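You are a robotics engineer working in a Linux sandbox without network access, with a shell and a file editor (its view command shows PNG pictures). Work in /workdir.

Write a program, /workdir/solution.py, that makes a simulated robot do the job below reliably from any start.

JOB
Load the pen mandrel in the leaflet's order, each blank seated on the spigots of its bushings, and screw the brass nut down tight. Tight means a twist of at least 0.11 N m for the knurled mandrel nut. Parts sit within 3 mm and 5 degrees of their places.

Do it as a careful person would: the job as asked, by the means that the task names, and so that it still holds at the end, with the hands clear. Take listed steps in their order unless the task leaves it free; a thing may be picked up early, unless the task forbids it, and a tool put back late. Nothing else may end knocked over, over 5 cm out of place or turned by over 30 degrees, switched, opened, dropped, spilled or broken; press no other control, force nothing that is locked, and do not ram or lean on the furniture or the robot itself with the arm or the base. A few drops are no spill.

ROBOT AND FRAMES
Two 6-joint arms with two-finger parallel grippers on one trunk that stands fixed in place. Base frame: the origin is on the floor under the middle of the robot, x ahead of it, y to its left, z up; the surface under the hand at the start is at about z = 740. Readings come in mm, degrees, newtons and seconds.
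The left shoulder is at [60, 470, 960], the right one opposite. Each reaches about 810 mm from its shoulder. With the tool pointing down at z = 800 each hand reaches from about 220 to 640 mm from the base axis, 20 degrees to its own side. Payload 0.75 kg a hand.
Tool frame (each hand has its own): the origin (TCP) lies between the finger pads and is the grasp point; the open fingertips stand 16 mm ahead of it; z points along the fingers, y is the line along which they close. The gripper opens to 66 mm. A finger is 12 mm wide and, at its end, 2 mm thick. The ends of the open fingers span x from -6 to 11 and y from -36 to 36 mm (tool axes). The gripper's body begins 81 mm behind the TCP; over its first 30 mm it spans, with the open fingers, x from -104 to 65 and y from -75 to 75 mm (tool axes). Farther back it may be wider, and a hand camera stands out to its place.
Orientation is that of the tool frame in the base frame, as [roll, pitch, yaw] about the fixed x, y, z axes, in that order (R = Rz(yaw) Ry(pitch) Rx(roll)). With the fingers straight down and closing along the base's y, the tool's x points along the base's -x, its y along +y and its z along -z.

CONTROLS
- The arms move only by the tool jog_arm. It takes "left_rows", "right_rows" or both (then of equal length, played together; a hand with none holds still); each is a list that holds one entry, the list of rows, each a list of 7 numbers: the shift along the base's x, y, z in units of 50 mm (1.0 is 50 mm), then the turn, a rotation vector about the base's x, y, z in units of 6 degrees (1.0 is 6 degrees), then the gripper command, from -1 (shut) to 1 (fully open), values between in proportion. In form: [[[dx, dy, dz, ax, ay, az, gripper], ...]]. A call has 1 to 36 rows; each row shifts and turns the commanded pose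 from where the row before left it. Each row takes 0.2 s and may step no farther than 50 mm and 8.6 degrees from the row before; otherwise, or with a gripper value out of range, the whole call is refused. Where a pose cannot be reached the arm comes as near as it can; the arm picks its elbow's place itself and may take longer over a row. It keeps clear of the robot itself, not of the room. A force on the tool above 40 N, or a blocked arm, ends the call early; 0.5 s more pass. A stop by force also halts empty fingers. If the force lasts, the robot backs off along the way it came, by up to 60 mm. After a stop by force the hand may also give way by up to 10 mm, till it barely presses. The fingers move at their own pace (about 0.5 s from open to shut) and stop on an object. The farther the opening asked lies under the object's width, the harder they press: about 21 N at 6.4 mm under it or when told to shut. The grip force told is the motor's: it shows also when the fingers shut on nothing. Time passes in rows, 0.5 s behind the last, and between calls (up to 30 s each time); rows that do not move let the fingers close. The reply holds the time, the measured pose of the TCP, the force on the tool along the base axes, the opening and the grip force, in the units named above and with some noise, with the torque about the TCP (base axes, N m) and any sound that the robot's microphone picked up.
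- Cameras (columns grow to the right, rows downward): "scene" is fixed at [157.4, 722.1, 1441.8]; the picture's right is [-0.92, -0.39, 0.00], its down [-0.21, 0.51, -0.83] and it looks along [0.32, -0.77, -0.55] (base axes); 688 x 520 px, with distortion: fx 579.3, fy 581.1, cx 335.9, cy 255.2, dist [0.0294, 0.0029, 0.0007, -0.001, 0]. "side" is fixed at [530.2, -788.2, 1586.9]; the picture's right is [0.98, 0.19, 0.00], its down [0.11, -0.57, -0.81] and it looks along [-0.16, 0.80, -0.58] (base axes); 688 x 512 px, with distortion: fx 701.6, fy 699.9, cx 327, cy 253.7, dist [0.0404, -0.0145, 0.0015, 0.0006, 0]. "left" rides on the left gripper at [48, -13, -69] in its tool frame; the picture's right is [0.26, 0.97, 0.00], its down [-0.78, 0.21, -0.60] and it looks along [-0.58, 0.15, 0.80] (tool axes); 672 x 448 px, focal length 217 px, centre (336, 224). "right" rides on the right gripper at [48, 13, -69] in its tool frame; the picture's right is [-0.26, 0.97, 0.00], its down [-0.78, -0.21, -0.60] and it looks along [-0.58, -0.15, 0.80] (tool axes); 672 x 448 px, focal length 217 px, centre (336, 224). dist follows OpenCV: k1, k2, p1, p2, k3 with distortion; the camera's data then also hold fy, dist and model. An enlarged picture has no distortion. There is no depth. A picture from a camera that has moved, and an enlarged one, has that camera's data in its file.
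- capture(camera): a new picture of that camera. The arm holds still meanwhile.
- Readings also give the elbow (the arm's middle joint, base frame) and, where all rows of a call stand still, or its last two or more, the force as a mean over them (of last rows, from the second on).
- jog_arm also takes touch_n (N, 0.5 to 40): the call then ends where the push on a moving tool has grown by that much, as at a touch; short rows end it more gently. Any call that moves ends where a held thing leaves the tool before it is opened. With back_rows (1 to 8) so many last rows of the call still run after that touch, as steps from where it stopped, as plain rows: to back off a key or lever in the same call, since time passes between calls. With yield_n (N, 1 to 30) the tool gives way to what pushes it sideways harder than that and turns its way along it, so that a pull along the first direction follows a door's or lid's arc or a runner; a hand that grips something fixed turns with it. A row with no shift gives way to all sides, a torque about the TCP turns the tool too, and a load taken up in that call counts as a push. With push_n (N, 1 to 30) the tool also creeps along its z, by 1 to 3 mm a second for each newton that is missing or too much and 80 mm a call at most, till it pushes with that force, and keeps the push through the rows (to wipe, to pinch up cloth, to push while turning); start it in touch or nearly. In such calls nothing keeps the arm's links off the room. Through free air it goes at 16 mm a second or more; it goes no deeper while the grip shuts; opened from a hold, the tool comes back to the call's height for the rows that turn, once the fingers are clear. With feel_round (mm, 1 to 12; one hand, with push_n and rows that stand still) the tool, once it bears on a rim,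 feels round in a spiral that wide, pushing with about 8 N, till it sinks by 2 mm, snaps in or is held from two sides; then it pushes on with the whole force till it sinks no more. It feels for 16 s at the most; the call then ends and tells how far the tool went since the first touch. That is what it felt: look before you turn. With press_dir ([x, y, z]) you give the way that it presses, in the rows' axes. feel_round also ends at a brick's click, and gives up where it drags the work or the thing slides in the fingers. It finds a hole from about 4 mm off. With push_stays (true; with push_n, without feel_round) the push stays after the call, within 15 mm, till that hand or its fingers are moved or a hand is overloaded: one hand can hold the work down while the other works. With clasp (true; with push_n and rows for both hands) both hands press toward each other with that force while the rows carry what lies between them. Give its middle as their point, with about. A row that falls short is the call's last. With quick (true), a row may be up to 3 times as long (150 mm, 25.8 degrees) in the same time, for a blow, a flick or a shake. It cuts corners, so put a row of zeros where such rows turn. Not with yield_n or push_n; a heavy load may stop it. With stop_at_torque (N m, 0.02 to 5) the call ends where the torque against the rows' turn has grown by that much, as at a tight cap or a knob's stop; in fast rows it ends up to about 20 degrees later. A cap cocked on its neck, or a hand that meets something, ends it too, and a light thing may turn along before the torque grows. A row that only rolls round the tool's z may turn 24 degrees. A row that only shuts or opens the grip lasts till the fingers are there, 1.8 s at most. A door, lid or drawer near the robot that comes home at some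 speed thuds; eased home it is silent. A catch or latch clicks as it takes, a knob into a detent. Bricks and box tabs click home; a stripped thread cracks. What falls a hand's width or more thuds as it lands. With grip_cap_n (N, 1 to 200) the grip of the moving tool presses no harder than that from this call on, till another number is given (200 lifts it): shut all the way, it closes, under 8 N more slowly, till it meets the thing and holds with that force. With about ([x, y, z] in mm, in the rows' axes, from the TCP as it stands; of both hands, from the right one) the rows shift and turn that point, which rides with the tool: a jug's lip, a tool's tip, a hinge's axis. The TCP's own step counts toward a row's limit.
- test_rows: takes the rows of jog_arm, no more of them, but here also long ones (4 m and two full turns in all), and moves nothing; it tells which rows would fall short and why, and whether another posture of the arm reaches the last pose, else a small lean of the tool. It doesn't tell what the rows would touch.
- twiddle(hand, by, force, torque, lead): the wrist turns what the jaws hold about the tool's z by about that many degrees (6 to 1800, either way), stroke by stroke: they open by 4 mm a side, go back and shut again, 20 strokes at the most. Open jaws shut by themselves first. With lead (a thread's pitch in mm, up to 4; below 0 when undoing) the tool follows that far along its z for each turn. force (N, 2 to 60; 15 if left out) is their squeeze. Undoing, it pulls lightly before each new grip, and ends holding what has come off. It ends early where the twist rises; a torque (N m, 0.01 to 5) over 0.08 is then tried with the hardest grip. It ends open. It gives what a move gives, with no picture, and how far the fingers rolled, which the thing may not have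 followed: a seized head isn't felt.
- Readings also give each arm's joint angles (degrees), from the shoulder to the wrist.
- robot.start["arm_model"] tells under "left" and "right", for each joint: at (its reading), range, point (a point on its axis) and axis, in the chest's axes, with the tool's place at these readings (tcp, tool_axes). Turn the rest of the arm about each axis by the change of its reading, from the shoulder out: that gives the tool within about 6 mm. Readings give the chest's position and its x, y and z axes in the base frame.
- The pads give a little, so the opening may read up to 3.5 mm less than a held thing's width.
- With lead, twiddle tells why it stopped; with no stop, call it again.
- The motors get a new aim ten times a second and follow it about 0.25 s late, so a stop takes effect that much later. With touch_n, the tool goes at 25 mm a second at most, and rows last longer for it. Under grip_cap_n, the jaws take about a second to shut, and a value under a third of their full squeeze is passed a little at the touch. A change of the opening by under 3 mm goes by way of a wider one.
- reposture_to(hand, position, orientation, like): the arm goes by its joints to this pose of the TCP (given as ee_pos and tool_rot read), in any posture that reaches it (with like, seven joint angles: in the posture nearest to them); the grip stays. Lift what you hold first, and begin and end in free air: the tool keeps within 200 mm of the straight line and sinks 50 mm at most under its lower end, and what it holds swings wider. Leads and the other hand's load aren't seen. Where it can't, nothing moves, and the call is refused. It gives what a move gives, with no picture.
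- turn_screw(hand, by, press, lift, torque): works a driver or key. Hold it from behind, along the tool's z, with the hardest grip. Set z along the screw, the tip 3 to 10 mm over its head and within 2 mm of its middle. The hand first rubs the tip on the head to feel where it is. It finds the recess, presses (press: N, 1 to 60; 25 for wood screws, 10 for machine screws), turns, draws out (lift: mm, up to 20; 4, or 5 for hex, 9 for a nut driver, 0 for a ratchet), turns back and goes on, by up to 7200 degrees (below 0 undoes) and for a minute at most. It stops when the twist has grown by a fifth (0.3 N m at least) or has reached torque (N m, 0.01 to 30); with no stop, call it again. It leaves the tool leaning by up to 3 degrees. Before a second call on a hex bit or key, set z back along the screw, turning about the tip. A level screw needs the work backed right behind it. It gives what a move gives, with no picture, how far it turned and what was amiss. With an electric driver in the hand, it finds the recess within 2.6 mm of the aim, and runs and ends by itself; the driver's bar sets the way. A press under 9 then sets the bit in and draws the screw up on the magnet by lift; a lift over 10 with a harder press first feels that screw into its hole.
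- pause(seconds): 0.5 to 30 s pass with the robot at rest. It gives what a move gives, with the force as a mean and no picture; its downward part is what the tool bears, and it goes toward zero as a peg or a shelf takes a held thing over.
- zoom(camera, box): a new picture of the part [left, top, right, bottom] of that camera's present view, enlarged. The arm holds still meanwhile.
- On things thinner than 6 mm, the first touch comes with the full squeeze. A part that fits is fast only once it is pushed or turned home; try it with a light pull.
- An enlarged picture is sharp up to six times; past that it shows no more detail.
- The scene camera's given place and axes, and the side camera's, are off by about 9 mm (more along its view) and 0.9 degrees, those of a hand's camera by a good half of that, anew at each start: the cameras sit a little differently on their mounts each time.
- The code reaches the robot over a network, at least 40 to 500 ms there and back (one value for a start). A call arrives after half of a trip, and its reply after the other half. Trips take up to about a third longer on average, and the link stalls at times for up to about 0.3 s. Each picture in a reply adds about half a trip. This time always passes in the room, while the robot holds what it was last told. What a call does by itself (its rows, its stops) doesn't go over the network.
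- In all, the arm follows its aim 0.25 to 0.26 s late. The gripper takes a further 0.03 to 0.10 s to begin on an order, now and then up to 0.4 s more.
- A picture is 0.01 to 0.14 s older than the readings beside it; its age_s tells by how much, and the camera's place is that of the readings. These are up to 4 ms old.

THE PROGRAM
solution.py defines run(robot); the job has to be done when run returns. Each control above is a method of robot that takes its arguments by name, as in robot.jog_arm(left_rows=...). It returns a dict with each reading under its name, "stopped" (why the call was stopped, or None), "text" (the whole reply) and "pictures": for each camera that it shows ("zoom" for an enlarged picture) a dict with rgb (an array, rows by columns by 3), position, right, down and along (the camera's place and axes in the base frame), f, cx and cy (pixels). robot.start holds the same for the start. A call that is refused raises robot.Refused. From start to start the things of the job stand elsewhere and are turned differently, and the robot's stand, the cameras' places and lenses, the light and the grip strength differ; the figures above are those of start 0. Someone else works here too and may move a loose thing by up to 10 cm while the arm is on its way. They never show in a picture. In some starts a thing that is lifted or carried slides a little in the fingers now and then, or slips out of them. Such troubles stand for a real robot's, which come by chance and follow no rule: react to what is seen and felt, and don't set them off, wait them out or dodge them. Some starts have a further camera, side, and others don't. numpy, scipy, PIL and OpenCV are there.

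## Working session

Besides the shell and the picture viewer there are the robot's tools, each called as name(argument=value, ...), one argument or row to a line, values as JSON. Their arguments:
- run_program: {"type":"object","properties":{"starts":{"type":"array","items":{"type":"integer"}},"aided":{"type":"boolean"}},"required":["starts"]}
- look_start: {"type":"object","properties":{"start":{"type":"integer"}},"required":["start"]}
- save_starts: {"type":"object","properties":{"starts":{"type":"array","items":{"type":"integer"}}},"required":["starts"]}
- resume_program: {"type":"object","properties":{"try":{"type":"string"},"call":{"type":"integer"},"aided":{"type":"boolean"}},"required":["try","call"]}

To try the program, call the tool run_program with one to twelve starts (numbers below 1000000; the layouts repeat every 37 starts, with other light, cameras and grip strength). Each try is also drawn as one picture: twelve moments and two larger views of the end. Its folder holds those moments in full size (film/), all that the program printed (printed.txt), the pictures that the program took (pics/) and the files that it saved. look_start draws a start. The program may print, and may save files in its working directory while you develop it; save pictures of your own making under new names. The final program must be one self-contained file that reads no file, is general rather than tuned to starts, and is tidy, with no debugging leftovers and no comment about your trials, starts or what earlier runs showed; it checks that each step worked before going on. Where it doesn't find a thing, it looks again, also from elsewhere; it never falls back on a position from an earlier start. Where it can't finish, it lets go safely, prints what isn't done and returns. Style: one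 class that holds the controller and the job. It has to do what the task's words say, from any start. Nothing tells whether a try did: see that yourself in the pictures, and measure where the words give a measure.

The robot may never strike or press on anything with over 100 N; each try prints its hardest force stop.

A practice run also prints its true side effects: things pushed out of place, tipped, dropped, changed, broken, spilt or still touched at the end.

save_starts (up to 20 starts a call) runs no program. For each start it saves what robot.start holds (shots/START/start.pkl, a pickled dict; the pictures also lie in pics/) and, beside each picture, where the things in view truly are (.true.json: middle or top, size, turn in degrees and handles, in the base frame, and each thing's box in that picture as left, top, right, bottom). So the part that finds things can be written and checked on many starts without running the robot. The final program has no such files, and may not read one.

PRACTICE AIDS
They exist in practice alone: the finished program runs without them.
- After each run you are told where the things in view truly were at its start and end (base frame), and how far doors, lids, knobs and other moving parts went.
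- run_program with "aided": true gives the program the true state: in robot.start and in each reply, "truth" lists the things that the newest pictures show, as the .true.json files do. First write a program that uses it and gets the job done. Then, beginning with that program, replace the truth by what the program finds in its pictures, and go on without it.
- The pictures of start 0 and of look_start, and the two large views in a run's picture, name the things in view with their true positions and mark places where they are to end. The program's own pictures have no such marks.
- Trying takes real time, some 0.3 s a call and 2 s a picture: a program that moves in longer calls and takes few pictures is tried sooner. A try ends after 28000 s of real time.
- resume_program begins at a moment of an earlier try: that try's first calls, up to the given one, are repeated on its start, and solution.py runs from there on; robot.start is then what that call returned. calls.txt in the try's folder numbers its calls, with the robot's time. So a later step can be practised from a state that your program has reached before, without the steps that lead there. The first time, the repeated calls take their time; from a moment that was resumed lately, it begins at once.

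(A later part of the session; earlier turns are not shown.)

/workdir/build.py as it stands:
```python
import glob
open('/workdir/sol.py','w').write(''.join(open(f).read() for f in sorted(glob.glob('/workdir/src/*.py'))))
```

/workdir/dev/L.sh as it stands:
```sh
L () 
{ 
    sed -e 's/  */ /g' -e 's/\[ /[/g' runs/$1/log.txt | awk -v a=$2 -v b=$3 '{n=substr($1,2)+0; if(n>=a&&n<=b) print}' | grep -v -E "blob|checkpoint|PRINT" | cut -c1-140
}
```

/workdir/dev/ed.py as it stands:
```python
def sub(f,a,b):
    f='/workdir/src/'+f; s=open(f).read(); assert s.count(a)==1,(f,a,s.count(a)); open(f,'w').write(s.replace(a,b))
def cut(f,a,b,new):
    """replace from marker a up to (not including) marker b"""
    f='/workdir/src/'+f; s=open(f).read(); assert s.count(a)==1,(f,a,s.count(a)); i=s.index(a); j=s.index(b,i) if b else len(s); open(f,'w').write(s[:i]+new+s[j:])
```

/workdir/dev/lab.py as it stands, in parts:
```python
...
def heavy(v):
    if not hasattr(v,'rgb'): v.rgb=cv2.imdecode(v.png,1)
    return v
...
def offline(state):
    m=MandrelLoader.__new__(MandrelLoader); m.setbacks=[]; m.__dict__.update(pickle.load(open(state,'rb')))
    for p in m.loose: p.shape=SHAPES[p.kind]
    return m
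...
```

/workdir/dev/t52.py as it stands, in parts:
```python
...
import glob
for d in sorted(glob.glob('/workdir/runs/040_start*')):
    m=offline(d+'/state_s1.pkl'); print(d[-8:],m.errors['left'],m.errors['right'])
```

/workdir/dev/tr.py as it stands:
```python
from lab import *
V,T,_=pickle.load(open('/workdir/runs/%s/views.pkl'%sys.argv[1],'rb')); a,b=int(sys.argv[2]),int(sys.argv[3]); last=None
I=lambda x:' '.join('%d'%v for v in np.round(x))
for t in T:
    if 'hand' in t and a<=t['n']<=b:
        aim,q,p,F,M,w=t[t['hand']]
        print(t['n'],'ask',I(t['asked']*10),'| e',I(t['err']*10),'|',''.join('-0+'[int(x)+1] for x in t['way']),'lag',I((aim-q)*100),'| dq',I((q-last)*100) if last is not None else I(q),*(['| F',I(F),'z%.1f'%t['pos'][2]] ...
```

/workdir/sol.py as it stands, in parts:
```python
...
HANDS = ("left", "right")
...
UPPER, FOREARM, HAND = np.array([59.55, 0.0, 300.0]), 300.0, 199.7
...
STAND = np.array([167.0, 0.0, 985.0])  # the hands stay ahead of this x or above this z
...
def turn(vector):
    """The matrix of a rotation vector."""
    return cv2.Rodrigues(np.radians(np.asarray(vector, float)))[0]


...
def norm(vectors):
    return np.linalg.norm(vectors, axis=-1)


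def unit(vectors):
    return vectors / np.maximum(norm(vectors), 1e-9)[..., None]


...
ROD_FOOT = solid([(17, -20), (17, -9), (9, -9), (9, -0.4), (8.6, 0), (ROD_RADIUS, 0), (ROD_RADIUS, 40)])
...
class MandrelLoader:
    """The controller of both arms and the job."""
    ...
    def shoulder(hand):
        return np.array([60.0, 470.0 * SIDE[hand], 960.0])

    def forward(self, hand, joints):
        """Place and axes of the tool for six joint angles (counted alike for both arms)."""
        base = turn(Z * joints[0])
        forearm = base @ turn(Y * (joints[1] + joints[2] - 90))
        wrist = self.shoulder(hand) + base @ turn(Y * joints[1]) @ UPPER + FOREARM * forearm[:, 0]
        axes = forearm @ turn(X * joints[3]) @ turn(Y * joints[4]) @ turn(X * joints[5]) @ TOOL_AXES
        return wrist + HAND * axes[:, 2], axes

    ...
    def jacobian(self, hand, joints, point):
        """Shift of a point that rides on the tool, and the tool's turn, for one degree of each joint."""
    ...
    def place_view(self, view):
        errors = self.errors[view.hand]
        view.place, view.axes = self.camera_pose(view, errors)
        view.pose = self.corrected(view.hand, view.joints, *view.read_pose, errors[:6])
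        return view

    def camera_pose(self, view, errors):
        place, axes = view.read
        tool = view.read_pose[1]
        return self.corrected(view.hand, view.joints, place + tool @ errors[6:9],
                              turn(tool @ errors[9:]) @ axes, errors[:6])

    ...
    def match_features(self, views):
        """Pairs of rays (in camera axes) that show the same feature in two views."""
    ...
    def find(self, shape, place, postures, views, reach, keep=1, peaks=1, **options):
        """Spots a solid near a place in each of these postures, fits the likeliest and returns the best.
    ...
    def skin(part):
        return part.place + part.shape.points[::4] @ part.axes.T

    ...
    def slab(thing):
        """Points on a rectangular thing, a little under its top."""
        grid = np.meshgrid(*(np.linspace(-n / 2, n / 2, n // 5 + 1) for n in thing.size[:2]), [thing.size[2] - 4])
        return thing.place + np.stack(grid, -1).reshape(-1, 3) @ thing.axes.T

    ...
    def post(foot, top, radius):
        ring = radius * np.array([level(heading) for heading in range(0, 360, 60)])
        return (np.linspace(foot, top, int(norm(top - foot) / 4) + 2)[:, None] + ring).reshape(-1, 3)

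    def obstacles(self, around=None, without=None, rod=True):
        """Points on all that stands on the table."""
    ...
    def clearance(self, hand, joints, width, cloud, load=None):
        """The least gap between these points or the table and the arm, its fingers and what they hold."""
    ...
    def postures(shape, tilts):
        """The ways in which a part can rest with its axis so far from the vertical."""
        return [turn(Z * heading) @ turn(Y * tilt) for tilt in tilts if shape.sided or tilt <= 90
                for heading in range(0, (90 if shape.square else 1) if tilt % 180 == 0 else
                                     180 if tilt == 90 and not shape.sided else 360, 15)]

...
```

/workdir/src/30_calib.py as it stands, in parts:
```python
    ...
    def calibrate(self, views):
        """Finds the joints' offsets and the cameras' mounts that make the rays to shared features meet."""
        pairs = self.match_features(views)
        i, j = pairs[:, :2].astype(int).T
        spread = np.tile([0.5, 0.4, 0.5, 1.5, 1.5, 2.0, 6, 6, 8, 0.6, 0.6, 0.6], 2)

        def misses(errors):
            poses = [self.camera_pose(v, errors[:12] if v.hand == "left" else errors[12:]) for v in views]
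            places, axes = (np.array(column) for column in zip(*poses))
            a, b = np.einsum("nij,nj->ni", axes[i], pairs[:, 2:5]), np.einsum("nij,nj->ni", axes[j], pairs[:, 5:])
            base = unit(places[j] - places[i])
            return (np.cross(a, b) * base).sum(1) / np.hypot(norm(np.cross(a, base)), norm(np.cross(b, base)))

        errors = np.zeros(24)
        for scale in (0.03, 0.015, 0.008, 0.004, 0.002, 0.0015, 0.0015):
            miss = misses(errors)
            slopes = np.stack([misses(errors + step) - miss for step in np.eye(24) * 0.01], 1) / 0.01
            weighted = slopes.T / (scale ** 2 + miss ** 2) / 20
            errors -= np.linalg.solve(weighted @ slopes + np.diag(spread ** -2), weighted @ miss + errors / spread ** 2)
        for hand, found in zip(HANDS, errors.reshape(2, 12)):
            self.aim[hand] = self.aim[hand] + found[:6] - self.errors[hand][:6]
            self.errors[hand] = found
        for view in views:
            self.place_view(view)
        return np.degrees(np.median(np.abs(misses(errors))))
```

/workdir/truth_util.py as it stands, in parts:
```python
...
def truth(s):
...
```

View /workdir/m.png

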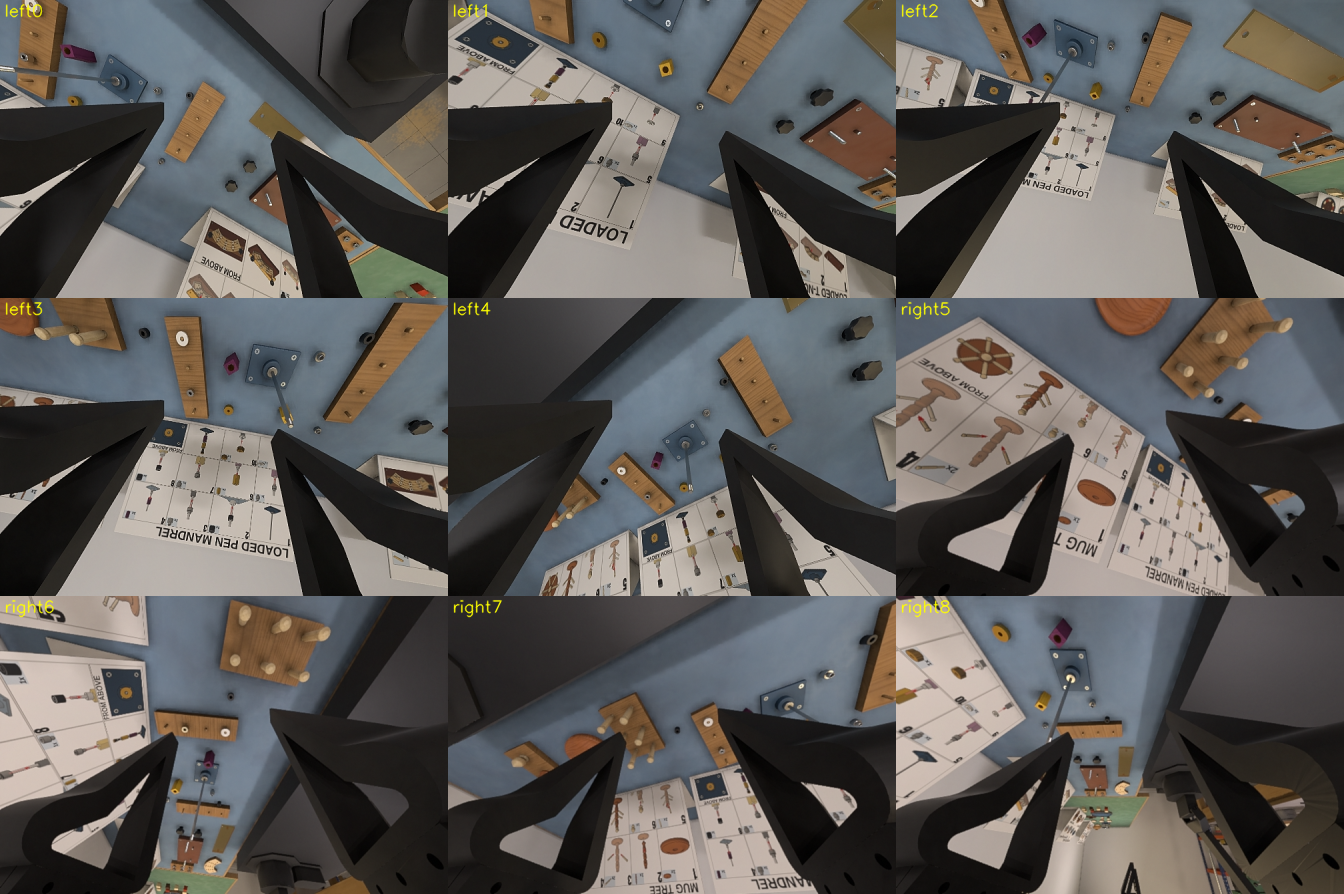

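```bash
cd /workdir && cat > dev/t54.py <<'EOF'
from lab import *
def load(run):
    m=offline('/workdir/runs/%s/state_s1.pkl'%run); V,T,I=pickle.load(open('/workdir/runs/%s/views.pkl'%run,'rb'))
    views=[heavy(v) for v in V[:18]]; e0={h:m.errors[h].copy() for h in HANDS}
    m.errors={h:np.zeros(12) for h in HANDS}
    for v in views: m.place_view(v)
    return m,views,e0,I
def missf(m,views,pairs):
    i,j=pairs[:,:2].astype(int).T
    def misses(errors):
        poses=[m.camera_pose(v,errors[:12] if v.hand=='left' else errors[12:]) for v in views]
        places,axes=(np.array(c) for c in zip(*poses))
        a,b=np.einsum("nij,nj->ni",axes[i],pairs[:,2:5]),np.einsum("nij,nj->ni",axes[j],pairs[:,5:])
        base=unit(places[j]-places[i])
        return (np.cross(a,b)*base).sum(1)/np.hypot(norm(np.cross(a,base)),norm(np.cross(b,base)))
    return misses
def solve(misses,scales,spread,e=None,div=20,verbose=False):
    e=np.zeros(len(spread)) if e is None else e.copy()
    for scale in scales:
        miss=misses(e); slopes=np.stack([misses(e+s)-miss for s in np.eye(len(e))*.01],1)/.01
        w=slopes.T/(scale**2+miss**2)/div
        e-=np.linalg.solve(w@slopes+np.diag(spread**-2),w@miss+e/spread**2)
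        if verbose: print(scale,'%.3f'%np.degrees(np.median(np.abs(misses(e)))),e)
    return e
SP=np.tile([0.5,0.4,0.5,1.5,1.5,2.0,6,6,8,0.6,0.6,0.6],2)
if __name__=='__main__':
  for run in sys.argv[1:]:
    m,views,e0,I=load(run); pairs=m.match_features(views); i,j=pairs[:,:2].astype(int).T
    print(run,len(pairs),'LL',((i<9)&(j<9)).sum(),'RR',((i>8)&(j>8)).sum(),'LR',((i>8)&(j<9)).sum())
    f=missf(m,views,pairs)
    for name,sc,sp,div in(('now',(0.03,0.015,0.008,0.004,0.002,0.0015,0.0015),SP,20),('long',(0.06,.04,.03,.02,.015,.01,0.008,.006,0.004,.003,0.002)+(0.0015,)*8,SP,20),('wide',(0.06,.04,.03,.02,.015,.01,0.008,.006,0.004,.003,0.002)+(0.0015,)*8,SP*3,20)):
        e=solve(f,sc,sp,div=div); print(name,'%.3f'%np.degrees(np.median(np.abs(f(e)))),e)
EOF
cd dev; python3 t54.py 040_start84 040_start25 040_start27 040_start26 | sed 's/  */ /g' | cut -c1-170
```

```text
040_start84 2164 LL 408 RR 1074 LR 682
now 0.060 [ 1.7 -0.1 -0.2 -5.8 0.5 -0.3 -5.6 3.2 11.7 0.1 -0.4 -0. 1.1 0.4 -0.2 -3.9 -1. -0.1 1.9 1.8 -0.7 -0.1 0.2 -0. ]
long 0.042 [ 2.1 -0.2 -0.3 -6.1 1.1 -0. -6.1 4.1 9.9 0.2 -0.3 -0. 1.3 0.3 -0.2 -3.9 -1. -0. 2.1 2.1 -0.1 -0.1 0.1 -0. ]
wide 0.038 [ 2.3 -0.3 -0.3 -6.2 1.3 0.2 -5.5 4.7 10.8 0.3 -0.3 -0.1 1.4 0.4 -0.3 -3.9 -1.1 -0.1 1.7 2.4 -0.3 -0. 0.2 0. ]
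040_start25 2103 LL 656 RR 640 LR 807
now 0.055 [ 1.4 -0. -0.1 -3.3 2.3 2.7 5.7 -1.3 -7.3 -0.2 -0.4 0.2 0.1 -0.2 -0.3 1.3 -0.2 1.5 -5. -0.7 4.5 0.1 0.6 0.1]
long 0.049 [ 1.6 -0. -0.1 -3.4 2.4 2.7 5.7 -1.2 -8.3 -0.1 -0.4 0.2 0.1 -0.3 -0.2 1.3 -0.2 1.5 -4.9 -0.3 5.3 0.1 0.6 0.1]
wide 0.046 [ 1.7 -0. -0.2 -3.4 2.6 2.8 5.8 -1.1 -9.1 -0.1 -0.4 0.2 0.2 -0.2 -0.3 1.2 -0.3 1.6 -5.1 0.1 5.7 0.2 0.6 0.1]
040_start27 2249 LL 621 RR 889 LR 739
now 0.049 [ 0.9 -0.2 -0. -2.4 2.2 -1.7 -6.6 -1.7 2. -0.1 -1.1 -0.1 1.3 0.1 0.1 -3.9 0.6 -0. -8.9 5.4 8.3 -0.3 -0.3 -0.1]
long 0.039 [ 1.1 -0.1 -0.2 -2.5 2.5 -1.7 -7.6 -1. -1.3 0.1 -1. -0.1 1.5 0. 0.2 -4. 0.5 0. -8.6 6.1 9.4 -0.2 -0.4 -0.1]
wide 0.037 [ 1.1 -0.2 -0.2 -2.5 2.6 -1.6 -7.4 -0.8 -1.3 0.1 -1. -0.1 1.7 -0. 0.2 -4. 0.5 0.1 -8.6 6.2 9.6 -0.2 -0.4 -0.1]
040_start26 2158 LL 491 RR 918 LR 749
now 0.039 [-1. -0. 0.2 3. -0.4 1.7 3.6 -0.4 -7.1 0.4 0.2 0.2 0.5 0.1 -0.1 -1.3 0.4 -0. -4.3 -1.4 7.8 -0. 0.1 0. ]
long 0.038 [-1. -0. 0.2 3. -0.4 1.7 3.6 -0.4 -6.9 0.4 0.2 0.2 0.5 0.1 -0.1 -1.3 0.5 -0. -4.3 -1.6 7.7 -0. 0.1 0. ]
wide 0.037 [-1. -0.1 0.3 3. -0.4 1.6 3.6 -0.1 -7. 0.4 0.2 0.2 0.5 0.1 -0.1 -1.3 0.5 -0. -4.3 -1.8 7.7 -0.1 0.1 0. ]
```

```bash
cd /workdir && cat > dev/t55.py <<'EOF'
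from t54 import *
import glob,truth_util
out={}
for d in sorted(glob.glob('/workdir/runs/040_start*')):
    run=d.split('/')[-1]; st=int(run.split('start')[1])%37
    m,views,e0,I=load(run); pairs=m.match_features(views)
    m.errors=e0
    for v in views: m.place_view(v)
    pairs2=m.match_features(views)
    tr=[t for t in truth_util.truth(st) if isp(t)]; obs=[]
    for blob,vs in I[:11]:
        t=min(tr,key=lambda t:norm(np.array(t['centre'])-blob.place)); c=np.array(t['centre'],float)
        if norm(c-blob.place)>22: continue
        kind=[k for k in SHAPES if all(w in t['name'] for w in k.split())][0]; sh=SHAPES[kind]
        for v in vs:
            heavy(v); f=m.find(sh,blob.place,m.postures(sh,(0,180)),[v],18,keep=2,tilt=4)
            if f.score>.6: obs.append((v,unit(f.place-v.place)@v.axes,c))
            del v.rgb,v.edges,v.soft_edges
    for v in views: del v.rgb
    out[run]=(views,pairs,pairs2,obs); print(run,len(pairs),len(pairs2),len(obs),flush=True)
pickle.dump(out,open('/tmp/cal.pkl','wb'))
EOF
cd dev; time python3 t55.py | tr '\n' ';' | cut -c1-500
cat > t56.py <<'EOF'
from t54 import *
D=pickle.load(open('/tmp/cal.pkl','rb')); m=MandrelLoader.__new__(MandrelLoader)
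def judge(e,obs):
    P=[m.camera_pose(v,e[:12] if v.hand=='left' else e[12:]) for v,_,_ in obs]
    o=np.array([p for p,_ in P]); r=np.array([R@a for (p,R),(_,a,_) in zip(P,obs)]); c=np.array([c for *_,c in obs])
    def res(x):
        q=(c-c.mean(0))@turn(x[3:]).T+c.mean(0)+x[:3]-o; return np.cross(q,r).ravel()
    s=optimize.least_squares(res,np.zeros(6),loss='soft_l1'); return np.sqrt(np.mean(norm(res(s.x).reshape(-1,3))**2)),s.x
OLD=(0.03,0.015,0.008,0.004,0.002,0.0015,0.0015); LONG=np.maximum(0.04*0.8**np.arange(30),0.0015); L2=np.maximum(0.04*0.8**np.arange(30),0.0008)
NP=np.tile([1.0,0.3,0.3,3,2,2.5,6,6,8,0.5,0.5,0.5],2)
for run,(views,p1,p2,obs) in D.items():
    row=[]
    for pairs,sc,sp,div in((p1,OLD,SP,20),(p1,LONG,NP,20),(p1,LONG,NP,5),(p2,LONG,NP,5),(p1,L2,NP,5)):
        f=missf(m,views,pairs); t=time.time(); e=solve(f,sc,sp,div=div); rms,x=judge(e,obs); row.append('%.1f z%.1f t%.1f'%(rms,x[2],norm(x[3:5])))
    print(run[4:],' | '.join(row),'%.1fs'%(time.time()-t),flush=True)
EOF
python3 t56.py | cut -c1-170
```

```text
040_start119 2452 2461 17;040_start25 2103 2109 15;040_start26 2158 2134 17;040_start27 2249 2258 17;040_start28 1948 1952 15;040_start29 2243 2251 16;040_start30 1570 1543 16;040_start32 2135 2142 16;040_start33 2477 2481 18;040_start40 2455 2422 16;040_start68 3405 3357 14;040_start84 2164 2217 16;
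start119 0.4 z-1.7 t0.2 | 0.3 z-1.6 t0.2 | 0.3 z-1.7 t0.2 | 0.3 z-1.0 t0.1 | 0.3 z-1.7 t0.2 3.4s
start25 1.5 z2.5 t1.0 | 1.1 z2.4 t0.5 | 1.1 z3.0 t0.4 | 1.1 z3.1 t0.5 | 1.1 z3.0 t0.4 3.3s
start26 0.4 z0.1 t0.3 | 0.3 z0.5 t0.3 | 0.3 z0.6 t0.3 | 0.3 z0.8 t0.3 | 0.3 z0.6 t0.3 3.7s
start27 1.2 z-0.5 t0.2 | 0.7 z0.7 t0.3 | 0.7 z0.8 t0.3 | 0.8 z0.8 t0.3 | 0.8 z0.7 t0.3 3.3s
start28 0.5 z0.7 t0.5 | 0.5 z0.3 t0.3 | 0.4 z0.5 t0.3 | 0.4 z0.4 t0.3 | 0.4 z0.4 t0.2 3.9s
start29 0.4 z-0.4 t0.3 | 0.4 z-0.5 t0.3 | 0.4 z-0.1 t0.3 | 0.3 z-0.2 t0.2 | 0.3 z-0.0 t0.3 3.4s
start30 0.8 z-0.7 t0.3 | 0.7 z-0.6 t0.4 | 0.7 z0.4 t0.3 | 0.6 z0.4 t0.4 | 0.6 z0.8 t0.4 3.6s
start32 1.3 z-0.8 t0.4 | 1.2 z-0.7 t0.4 | 1.1 z-1.4 t0.5 | 1.1 z-1.3 t0.5 | 1.1 z-1.6 t0.5 3.8s
start33 0.6 z-0.5 t0.2 | 0.4 z-0.5 t0.2 | 0.4 z-0.2 t0.1 | 0.4 z-0.2 t0.1 | 0.4 z-0.2 t0.1 4.1s
start40 0.4 z-0.1 t0.2 | 0.4 z-0.1 t0.1 | 0.4 z-0.1 t0.2 | 0.3 z-0.5 t0.2 | 0.4 z-0.2 t0.2 3.4s
start68 0.4 z0.4 t0.5 | 0.3 z-0.1 t0.4 | 0.3 z0.1 t0.4 | 0.3 z-0.1 t0.4 | 0.3 z0.2 t0.4 4.3s
start84 2.6 z-1.9 t2.6 | 0.8 z-1.3 t0.7 | 0.9 z-1.3 t0.6 | 0.9 z-1.3 t0.6 | 0.9 z-1.2 t0.6 3.0s
real	3m20.642s
user	4m52.366s
sys	0m5.727s
```

```bash
cd /workdir/dev && cat > t57.py <<'EOF'
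from t54 import *
D=pickle.load(open('/tmp/cal.pkl','rb')); m=MandrelLoader.__new__(MandrelLoader)
N=12+8
def cam(v,e):
    e=e[:N] if v.hand=='left' else e[N:]; q=v.joints
    if not hasattr(v,'g'):
        J=m.jacobian(v.hand,q,np.array([0,0,-100.])); v.g=-J[2]/np.radians(1)/300  # lever of the hand's weight
        v.up=np.sin(np.radians(q[1]+11))
    off=e[:6]+np.array([0,e[12]*v.g[1]+e[13]*v.up,e[14]*v.g[2],e[15]*v.g[3]*3,e[16]*v.g[4]*3,0])
    return m.camera_pose(v,np.r_[off,e[6:12]]),1+e[17]/100,e[18],e[19]
def fix(a,s,k,asp):
    xy=a[:,:2]/a[:,2:]; r2=(xy**2).sum(1,keepdims=True); xy=xy*s[:,None]*(1+k[:,None]/100*r2); xy[:,1]*=1+asp/100
    return unit(np.c_[xy,np.ones(len(a))])
def missf(views,pairs):
    i,j=pairs[:,:2].astype(int).T
    def misses(e):
        C=[cam(v,e) for v in views]; places=np.array([c[0][0] for c in C]); axes=np.array([c[0][1] for c in C]); s,k,p=(np.array([c[n] for c in C]) for n in (1,2,3))
        a,b=np.einsum("nij,nj->ni",axes[i],fix(pairs[:,2:5],s[i],k[i],p[i])),np.einsum("nij,nj->ni",axes[j],fix(pairs[:,5:],s[j],k[j],p[j]))
        base=unit(places[j]-places[i])
        return (np.cross(a,b)*base).sum(1)/np.hypot(norm(np.cross(a,base)),norm(np.cross(b,base)))
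    return misses
def judge(e,obs):
    C=[cam(v,e) for v,_,_ in obs]
    o=np.array([c[0][0] for c in C]); r=np.array([c[0][1]@fix(a[None],*np.array(c[1:])[:,None])[0] for c,(_,a,_) in zip(C,obs)]); c=np.array([c for *_,c in obs])
    def res(x):
        q=(c-c.mean(0))@turn(x[3:]).T+c.mean(0)+x[:3]-o; return np.cross(q,r).ravel()
    s=optimize.least_squares(res,np.zeros(6),loss='soft_l1'); return np.sqrt(np.mean(norm(res(s.x).reshape(-1,3))**2)),s.x
LONG=np.maximum(0.04*0.8**np.arange(26),0.0015); B=[1.0,0.3,0.3,3,2,2.5,6,6,8,0.5,0.5,0.5]; z=1e-4
np.set_printoptions(precision=2)
for run in ['040_start25','040_start27','040_start32','040_start84','040_start26']:
    views,p1,p2,obs=D[run]; f=missf(views,p1)
    for name,ex in(('base',[z]*8),('sag',[1]*5+[z]*3),('lens',[z]*5+[1]*3)):
        e=solve(f,LONG,np.tile(B+ex,2),div=5); rms,x=judge(e,obs)
        print(run[4:],name,'%.3f'%np.degrees(np.median(np.abs(f(e)))),'%.1f z%.1f t%.1f'%(rms,x[2],norm(x[3:5])),*([e[12:17],e[32:37]] if name=='sag' else [e[17:20],e[37:]] if name=='lens' else []),flush=True)
EOF
python3 t57.py | sed 's/  */ /g' | cut -c1-170
```

```text
start25 base 0.046 1.1 z2.9 t0.5
start25 sag 0.043 1.0 z2.6 t0.2 [-0.16 0.33 0.07 -0.09 -0.04] [-0.4 0.5 -0.01 0.22 0.38]
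start25 lens 0.046 1.2 z2.4 t0.6 [0.46 0.24 0.04] [-0.96 -0.27 -0.07]
start27 base 0.036 0.7 z0.8 t0.3
start27 sag 0.036 0.8 z2.1 t0.3 [-0.18 0.21 -0.05 0.03 0.14] [ 0.15 -0.2 0.13 -0.25 -0.35]
start27 lens 0.038 0.9 z1.1 t0.2 [ 0.06 -0. 0.13] [-0.22 -0.01 -0.12]
start32 base 0.040 1.1 z-1.4 t0.5
start32 sag 0.039 0.9 z-0.6 t0.5 [ 0. 0.09 0.01 0.01 -0.1 ] [-0.2 0.3 0.67 -0.24 -0.25]
start32 lens 0.041 1.2 z-1.6 t0.4 [ 0.26 0.03 -0.03] [-0.4 0.03 0.12]
start84 base 0.038 0.9 z-1.3 t0.6
start84 sag 0.037 0.8 z2.0 t0.6 [-0.25 0.32 -0.15 -0.29 -0.14] [ 0.06 0.04 -0.09 -0.16 -0.2 ]
start84 lens 0.039 0.9 z-1.0 t0.6 [-0.12 -0.03 -0.03] [-0.05 -0.03 -0.18]
start26 base 0.037 0.3 z0.6 t0.3
start26 sag 0.036 0.3 z-0.8 t0.2 [ 0.03 -0.08 0.19 0.07 0.01] [ 0.08 -0.1 -0.14 0.12 0.12]
start26 lens 0.036 0.4 z0.6 t0.3 [-0.17 -0.03 0.16] [ 0.05 0.01 -0.11]
```

```bash
cd /workdir && cat > /tmp/e3.py <<'EOF'
import sys; sys.path[:0]=['/workdir/dev']
from ed import *
sub('30_calib.py','spread = np.tile([0.5, 0.4, 0.5, 1.5, 1.5, 2.0, 6, 6, 8, 0.6, 0.6, 0.6], 2)','spread = np.tile([1.0, 0.3, 0.3, 3.0, 2.0, 2.5, 6, 6, 8, 0.5, 0.5, 0.5], 2)')
sub('30_calib.py','for scale in (0.03, 0.015, 0.008, 0.004, 0.002, 0.0015, 0.0015):','for scale in np.maximum(0.04 * 0.8 ** np.arange(32), 0.0015):')
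sub('30_calib.py','miss ** 2) / 20','miss ** 2) / 6')
EOF
python3 /tmp/e3.py; python3 build.py; cat > dev/t58.py <<'EOF'
from lab import *
run,n,hand=sys.argv[1],int(sys.argv[2]),sys.argv[3]
V,T,_=pickle.load(open('/workdir/runs/%s/views.pkl'%run,'rb')); m=offline('/workdir/runs/%s/state_%s.pkl'%(run,sys.argv[4]))
for t in T:
    if n-3<=t['n']<=n+4:
        q=t[hand][1]; p,R=m.forward(hand,q); w=p-HAND*R[:,2]; el=m.shoulder(hand)+turn(Z*q[0])@turn(Y*q[1])@UPPER
        print(t['n'],q,'tcp',p,'wrist',w,'elbow',el,t[hand][3])
c=m.obstacles(); s=np.clip((c-w)@(el-w)/300**2,0,1); d=norm(c-w-s[:,None]*(el-w)); k=np.argsort(d)[:5]; print(np.c_[c[k],d[k],s[k]*300])
print([(p.kind,p.place) for p in m.loose])
EOF
cd dev; python3 t58.py 040_start27 291 right p1 | sed 's/  */ /g' | cut -c1-200; grep -n "^29[01]\b" ../runs/040_start27/calls.txt | cut -c1-200; ls ../runs/040_start27/film | head -20 | tr '\n' ' '
```

```text
288 [ 73.8 49.8 91.2 -96. 72.1 140.5] tcp [383.9 -32.3 839.8] wrist [187.3 -31.6 875. ] elbow [ 134.6 -213. 1108.1] [-7.1, -10.2, 5.1]
289 [ 73.9 51.3 90.5 -96. 72. 141.4] tcp [383.4 -32. 829.4] wrist [186.9 -31.1 865.4] elbow [ 135.4 -209.3 1101.1] [-3.0, -6.0, 4.0]
290 [ 73.9 52.4 89.8 -96.1 72.6 142.2] tcp [383.6 -32.1 823.8] wrist [187. -30.1 858.7] elbow [ 136. -206.7 1095.8] [-11.3, -11.6, 8.1]
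291 [ 73.8 53.2 88.8 -95.9 73.4 142.6] tcp [385.3 -31.9 822.6] wrist [188.4 -27.7 855.5] elbow [ 136.9 -205. 1091.9] [-13.6, -11.3, 11.3]
292 [ 73.8 53.4 88.6 -95.3 72.7 142.4] tcp [385.1 -31.8 818.7] wrist [188.7 -27.3 854.7] elbow [ 137.2 -204.7 1091.1] [-6.0, -7.0, 7.1]
293 [ 73.7 53.6 88.5 -95.3 72.6 142.4] tcp [385.5 -31.8 816.9] wrist [189.2 -27.2 853.3] elbow [ 137.5 -204.2 1090. ] [-11.9, -11.4, 10.9]
294 [ 73.7 53.9 88.2 -95. 72.4 142.1] tcp [385.7 -31.9 814.3] wrist [189.6 -26.8 851.9] elbow [ 137.9 -203.7 1088.6] [-9.7, -8.8, 11.6]
295 [ 73.6 54.1 88.1 -94.3 71.2 141.7] tcp [385.3 -31.8 808.6] wrist [190.2 -27. 850.7] elbow [ 138.3 -203.4 1087.8] [-2.3, -4.0, 4.2]
[[275.4 25.8 781.3 122. 0. ]
 [276.1 27.9 782.3 122.8 0. ]
 [279.6 24.4 782.3 123.8 0. ]
 [275.4 25.8 777.2 124.4 0. ]
 [277.5 32.1 782.3 125.7 0. ]]
[('end bushing', array([348.6, -48. , 746.2])), ('nut', array([516.5, 56.8, 746.1])), ('yellow blank', array([288. , 32.1, 760.3])), ('purple blank', array([352.2, 61.6, 764.9])), ('middle bushing', a
290:290 414.6 s jog_arm
291:291 415.4 s jog_arm
00_0s.png 01_53s.png 02_108s.png 03_200s.png 04_319s.png 05_441s.png 06_678s.png 07_885s.png 08_1093s.png 09_1358s.png 10_1589s.png 11_1952s.png 
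```

View /workdir/runs/040_start27/film.png

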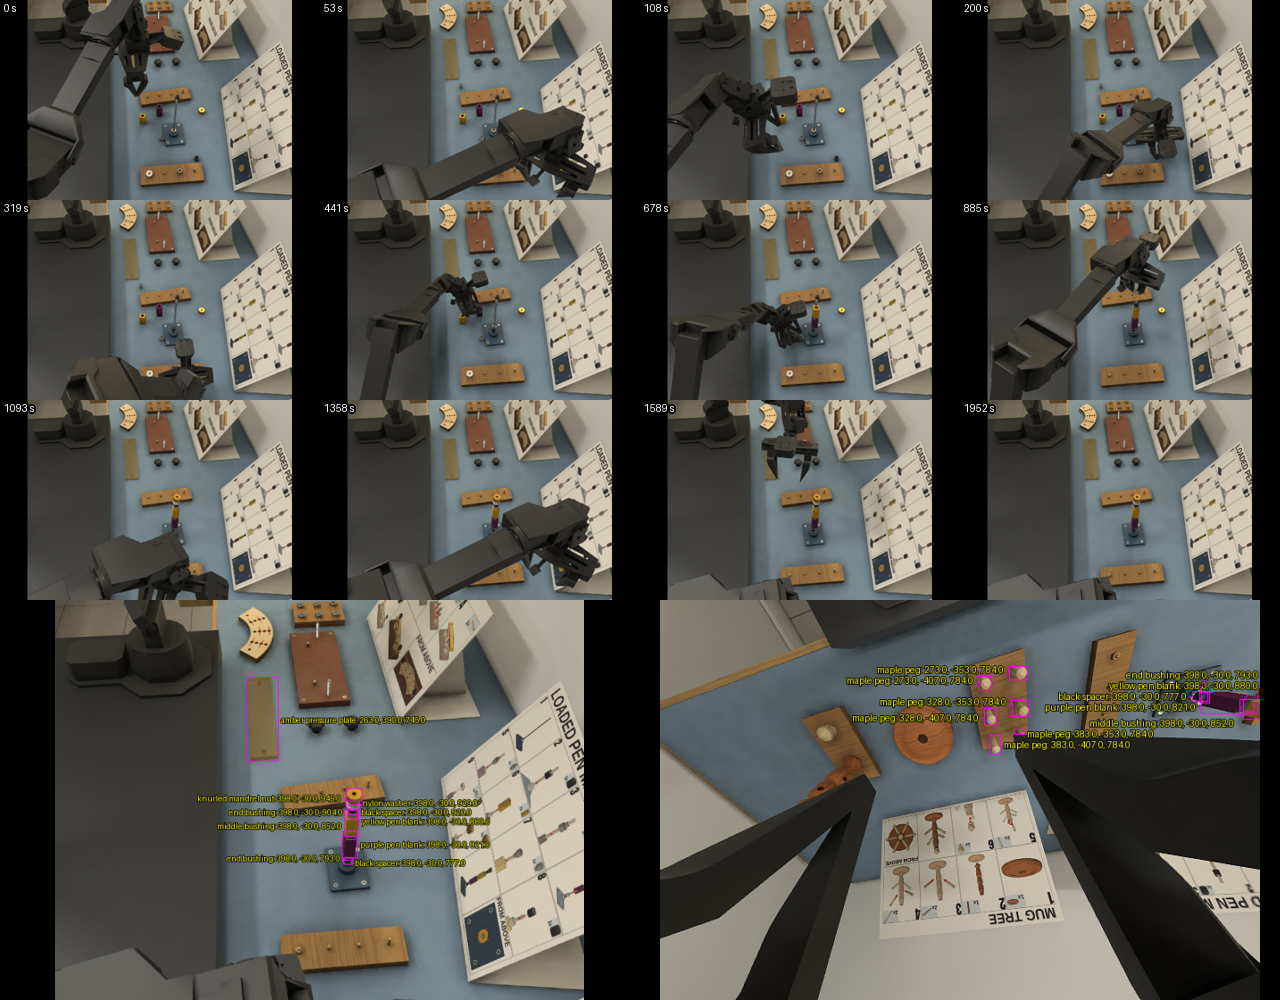

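```bash
cd /workdir && cat > dev/t59.py <<'EOF'
from lab import *
import glob
m=MandrelLoader.__new__(MandrelLoader)
for d in sorted(glob.glob('/workdir/runs/040_start*')+glob.glob('/workdir/runs/038_start*')):
    V,T,_=pickle.load(open(d+'/views.pkl','rb')); best=(999,)
    for t in T:
        for hand in HANDS:
            q=t[hand][1]; p,R=m.forward(hand,q); w=p-HAND*R[:,2]; el=m.shoulder(hand)+turn(Z*q[0])@turn(Y*q[1])@UPPER
            P=np.linspace(w,el,13); D=(P-STAND)[:,::2]; g=norm(np.maximum(D,0))+np.minimum(D.max(1),0)
            if g.min()<best[0]: best=(g.min(),t['n'],hand,P[g.argmin()])
    if best[0]<60: print(d[-12:],'%.0f'%best[0],*best[1:])
EOF
cd dev; python3 t59.py | cut -c1-170; cd ..; . dev/L.sh;  L 040_start27 872 880; L 040_start27 950 960; echo; grep -E "STOCK|PLAN" runs/040_start25/log.txt | sed -e 's/  */ /g' | cut -c1-190 | head -12; L 040_start25 285 312;  L 040_start25 402 437
```

```text
038_start123 46 1125 left [ 194.1  176.7 1022.5]
/038_start15 51 620 right [ 212.7 -105.  1008.6]
/038_start22 4 159 left [170.9 128.6 986.6]
/038_start23 56 556 left [ 210.6   47.3 1019.8]
/038_start24 36 809 left [200.7  43.7 996.7]
/038_start54 40 492 right [206.  -99.3 994.7]
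/038_start57 31 159 left [197.  156.9 993.5]
040_start119 21 541 right [ 188.3 -117.6  984.8]
/040_start25 31 574 right [ 194.9 -108.   998.8]
/040_start27 -6 290 right [ 161.5 -118.4  977.2]
/040_start28 9 96 left [176.5 133.3 983.4]
/040_start29 44 227 left [209.2  72.9 995.7]
/040_start30 -7 226 right [160.2 -24.3 971.3]
/040_start32 39 221 left [203.2 104.  999.6]
/040_start33 8 95 left [174.4 163.9 987.3]
/040_start40 33 661 left [197.2  69.2 998.7]
/040_start68 35 96 left [199.6  85.4 999. ]
[954 1213] STOCK 
[954 1213] rod [391.7 -34.7 936.4] 547.23
[954 1213] RECOVERED 8
[954 1213] TROUBLE in advance Runtime the nut is nowhere to be seen

[79 159] STOCK sp[425 202 745] nu[ 475 -133 750] ye[519 177 764] sp[ 377 -151 751] pu[526 31 771] en[446 -38 770] mi[470 63 755] wa[351 -46 774] en[408 305 767]
[79 159] PLAN spacer left (15, 35, 0) 0.83 up1.0
[144 242] PLAN end bushing left (270, 35, 0) 1.55 up1.0
[209 301] PLAN purple blank left (0, 30, 0) 0.10 up1.0
[288 380] PLAN middle bushing left (15, 40, 0) 2.26 up1.0
[401 564] STOCK sp[ 377 -151 752] nu[ 474 -134 752] ye[519 177 763] mi[469 62 754] en[446 -38 771] wa[351 -46 773]
[401 564] PLAN middle bushing left (330, 35, 0) 3.23 up1.0
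[525 773] STOCK sp[ 377 -150 751] nu[ 475 -133 750] ye[518 177 765] mi[470 63 755] en[447 -37 768] wa[352 -45 772]
[525 773] PLAN middle bushing right (105, 140, 0) 4.96 RELAY up-1.0
[578 854] PLAN middle bushing left (0, 15, 0) 0.18 up1.0
[652 928] PLAN yellow blank left (180, 15, 0) 0.01 up1.0
[720 989] PLAN end bushing left (300, 22, 0) 0.31 up1.0
[285 376] glide 5 err [0.1 -1.3 1.4] tilt0.8
[285 376] feel True 6 err [0.1 -1.3 -5.1] stall 0 F [0.1, -1.8, 2.7] rimz 800.34
[287 377] fit#20 seen_on_rod 1 sc 0.83 sz0.2 d [-0.3 -1.1 -0.3] tilt0.5 tool [10.7 -1. 24. ]
[288 380] PLAN middle bushing left (15, 40, 0) 2.26 up1.0
[290 388] fit#21 refit 1 sc 0.59 sz0.0 d [-1.9 -2.2 -2.2] tilt0.4 tool [44.1 2.3 54.1]
[298 394] glide 8 err [-0.9 0.4 0.4] tilt0.6
[299 394] fit#22 refit 2 sc 0.64 sz0.4 d [0.4 0.2 -0.7] tilt0.3 tool [13.4 -0.6 25.4]
[310 404] glide 11 err [-0.8 -0.9 5.6] tilt4.3
[310 404] TROUBLE in advance Runtime the fingers met something on their way down to the middle bushing
[403 592] fit#25 refit 1 sc 0.59 sz-0.1 d [-1.1 -0.5 -1.6] tilt1.4 tool [31.4 8.9 62.9]
[423 610] glide 20 err [-26.6 -16.7 2.1] tilt4.0
[424 610] fit#26 refit 2 sc 0.67 sz-0.2 d [0.1 -0.3 -0.1] tilt0.5 tool [0.2 26.6 36.1]
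[435 619] glide 11 err [-29.5 -16.5 20.1] tilt1.9
[435 619] TROUBLE in advance Runtime the fingers met something on their way down to the middle bushing
[436 620] SAYS jog_arm ['stopped in row 1 (left hand): the force on the tool passed its limit at 40 N (the readings are from after the stop)
[436 620] TROUBLE in recover Runtime the left arm stopped: stopped in row 1 (left hand): the force on the tool passed its limit at 40 N (the
```

```bash
cd /workdir/dev && python3 tr.py 040_start25 299 310 F | cut -c1-150; python3 tr.py 040_start25 403 424 F | cut -c1-150; cat > t60.py <<'EOF'
from lab import *
run,hand,st=sys.argv[1:4]; ns=[int(a) for a in sys.argv[4:]]
V,T,_=pickle.load(open('/workdir/runs/%s/views.pkl'%run,'rb')); m=offline('/workdir/runs/%s/state_%s.pkl'%(run,st))
print('tip',m.mandrel.tip)
for t in T:
    if t['n'] in ns:
        q=t[hand][1]; p,R=m.forward(hand,q); w=t[hand][5]
        parts={'clut':m.clutter,'rod':m.post(m.mandrel.collar,m.mandrel.tip,3),'plate':np.vstack([m.slab(m.mandrel),m.mandrel.collar+ROD_FOOT.points]),**{p.kind[:3]+str(i):m.skin(p) for i,p in enumerate(m.loose+m.loaded)},**{'b%d'%i:m.slab(b) for i,b in enumerate(m.boards)}}
        worst=sorted((m.clearance(hand,q,w,c),k) for k,c in parts.items())[:3]
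        print(t['n'],q,'tcp',p,'tip in tool',(m.mandrel.tip-p)@R,' '.join('%s %.1f'%(k,g) for g,k in worst))
EOF
python3 t60.py 040_start25 left t310 298 303 310 | sed 's/  */ /g'| cut -c1-170;  python3 t60.py 040_start25 left t435 402 404 406 410 423 435 | sed 's/  */ /g'| cut -c1-170
```

```text
300 ask 12 -1 -30 | e -3 6 -6 | 0+0+-- lag -12 49 6 34 -37 -36 | dq -58 53 71 49 55 -102 | F -4 6 3 z767.6
301 ask 3 -6 -30 | e -4 7 -4 | 0+0+-- lag -12 58 0 23 -33 -37 | dq 0 35 7 27 -32 -35 | F -4 7 3 z764.1
302 ask 4 -7 -30 | e -3 8 -11 | 0+0+-- lag -14 39 28 54 -51 -58 | dq 2 55 -28 2 -11 -17 | F -4 7 3 z760.1
303 ask 3 -8 -30 | e -3 5 6 | 0+0+-- lag -9 61 10 30 -54 -32 | dq -5 32 -4 32 -17 -56 | F -4 6 4 z757.7
304 ask 3 -5 -30 | e 4 -2 33 | 0+0+-- lag -8 96 2 16 -45 -41 | dq -1 -2 8 38 -27 -27 | F -4 2 6 z758.0
305 ask -4 2 -30 | e 3 -4 29 | 00++-- lag 7 21 84 -5 -86 -43 | dq -16 4 24 80 -10 -25 | F 1 -5 5 z757.8
306 ask -3 4 -30 | e 1 -4 29 | 00++-- lag 10 39 77 35 -55 -53 | dq -3 -18 46 41 -41 -45 | F 2 -6 4 z757.8
307 ask -1 4 -30 | e -1 -4 31 | 00++-- lag 20 46 40 -9 -39 21 | dq -10 -21 70 99 -53 -113 | F 1 -5 5 z757.9
308 ask 1 4 -30 | e -3 -6 30 | 00++-- lag 24 36 44 16 -32 -36 | dq -7 -22 66 81 -58 -33 | F -1 -4 8 z757.9
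309 ask 3 6 -30 | e -6 -9 31 | 00++-- lag 28 26 50 15 -37 -45 | dq -11 -18 62 95 -51 -45 | F -2 -4 9 z758.0
310 ask 6 9 -30 | e -8 -9 28 | 00++-- lag 33 37 43 -10 -36 3 | dq -16 -12 71 132 -43 -117 | F -2 -3 10 z757.8
404 ask -35 33 -50 | e -73 -14 -98 | --++-+ lag -21 -155 35 55 -19 49 | dq -58 53 62 39 67 -86 | F 6 -9 -4 z798.9
405 ask 59 11 -50 | e -32 45 -38 | +-++-+ lag 23 -80 -22 -38 6 80 | dq 171 -465 1043 105 -1230 778 | F 4 -9 -4 z790.1
406 ask 44 -41 -50 | e -55 2 8 | +-++-+ lag 61 -37 -3 26 -19 12 | dq 128 -327 714 63 -1101 567 | F 2 -7 -3 z785.9
407 ask 57 -4 -50 | e -130 -73 51 | +-++-+ lag 183 19 -8 45 -82 139 | dq 25 -233 487 90 -778 277 | F -8 -1 2 z786.0
408 ask 52 29 -50 | e -105 -62 59 | +-++-+ lag 179 21 25 95 -122 80 | dq 27 -152 308 53 -477 242 | F -15 3 8 z786.9
409 ask 52 30 -50 | e -90 -57 56 | +-++-+ lag 167 29 -3 88 -49 93 | dq 31 -103 223 46 -385 153 | F -20 6 14 z787.5
410 ask 51 31 -50 | e -95 -44 15 | +0++-+ lag 191 60 14 65 -87 71 | dq 15 -35 174 78 -298 157 | F -8 1 6 z784.0
411 ask 53 29 -50 | e -100 -54 -7 | +0++-+ lag 203 24 17 30 -31 63 | dq 25 0 163 68 -361 115 | F -5 -1 2 z778.3
412 ask 53 29 -50 | e -84 -49 23 | +0++-+ lag 201 42 29 59 -41 75 | dq 40 -18 140 43 -332 78 | F -23 10 16 z775.5
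413 ask 52 29 -34 | e -53 -29 29 | ++0+-+ lag 189 105 8 63 -83 104 | dq 0 3 12 59 -22 -36 | F -22 10 20 z775.1
414 ask 52 29 -31 | e -42 -11 2 | 0+-++- lag 52 103 -81 63 19 -18 | dq -35 65 -99 -3 219 -44 | F -16 13 14 z772.2
415 ask 53 28 -15 | e -33 -15 4 | 0+-++- lag 49 76 -65 55 18 -19 | dq -31 56 -105 35 211 -104 | F -11 11 7 z771.1
416 ask 53 27 -4 | e -30 -14 -10 | 0+-++- lag 40 52 -35 133 0 -104 | dq -23 66 -125 -34 220 -59 | F -12 9 9 z769.7
417 ask 54 27 10 | e -28 -22 -16 | 0+0++- lag 50 29 -7 12 9 54 | dq -33 41 -13 399 68 -400 | F -12 8 7 z769.1
418 ask 53 28 16 | e -26 -20 -18 | 0+-++- lag 38 38 -38 55 35 -69 | dq -21 56 -112 5 188 -131 | F -12 9 5 z768.9
419 ask 52 29 18 | e -33 -23 -4 | 000++- lag 24 21 -8 206 46 -142 | dq -8 3 -13 139 52 -181 | F -8 2 1 z770.2
420 ask 52 30 4 | e -52 -41 -3 | +00--+ lag 108 33 -12 9 -41 65 | dq 31 -11 3 -139 -87 29 | F -13 4 7 z770.3
421 ask 51 32 3 | e -76 -46 11 | +-+0-+ lag 143 -36 49 131 -85 35 | dq 35 -70 97 -140 -197 166 | F -13 -1 3 z771.8
422 ask 51 32 -11 | e -61 -36 13 | +0++-+ lag 147 7 11 -33 -46 193 | dq 13 -31 80 98 -133 -14 | F -15 0 9 z772.0
423 ask 51 31 -13 | e -65 -43 21 | +0++-+ lag 157 19 38 116 -61 88 | dq 19 -33 52 -61 -122 99 | F -19 3 10 z772.7
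tip [445. 118.7 938.3]
298 [ -57.9 52. 71.2 48.8 54.9 -101.1] tcp [462.1 59.8 780.1] tip in tool [-100.2 62.6 -121.7] mid4 6.6 pur8 8.9 plate 15.9
303 [ -58. 53.8 70.9 50.1 54.1 -103. ] tcp [463. 60.2 766.6] tip in tool [-109.5 62.2 -131.8] plate 4.9 mid4 7.2 pur8 9.7
310 [ -58.6 52.9 74.4 55.7 51.3 -107. ] tcp [461.9 59.1 766.4] tip in tool [-115.3 60.4 -128.2] plate 4.6 mid4 6.2 pur8 9.6
tip [445. 118.7 938.3]
402 [ -54.9 56.4 48.6 29.8 76.6 -105. ] tcp [468.8 56.4 823.4] tip in tool [-77.7 54.5 -93. ] rod 16.6 pur8 17.4 mid3 33.4
404 [-57.8 52.7 61.8 39.3 66.8 -86.4] tcp [457.2 57.6 808.1] tip in tool [-72.1 79.8 -96.2] rod 18.8 pur8 21.7 mid3 22.9
406 [-54.8 44.8 79.3 41. 43.4 -72.9] tcp [458.5 61.2 795.3] tip in tool [ -56.5 68.6 -126.6] rod -3.0 pur8 5.2 mid3 12.5
410 [-53.8 39.6 91.3 43.6 24.1 -64.6] tcp [437.9 48.3 793.3] tip in tool [ -62.9 68.5 -131.8] rod -3.0 pur8 6.3 mid3 16.6
423 [-53.7 40.8 92.1 48.3 21.1 -69.5] tcp [437.6 46.4 782. ] tip in tool [ -71.3 67.6 -141.6] pur8 -3.0 rod -3.0 mid3 9.2
435 [-53.5 40.4 92.9 47.2 19.8 -66.5] tcp [434.9 46.5 781.9] tip in tool [ -70.6 68.3 -141.8] pur8 -3.0 rod -3.0 mid3 11.2
```

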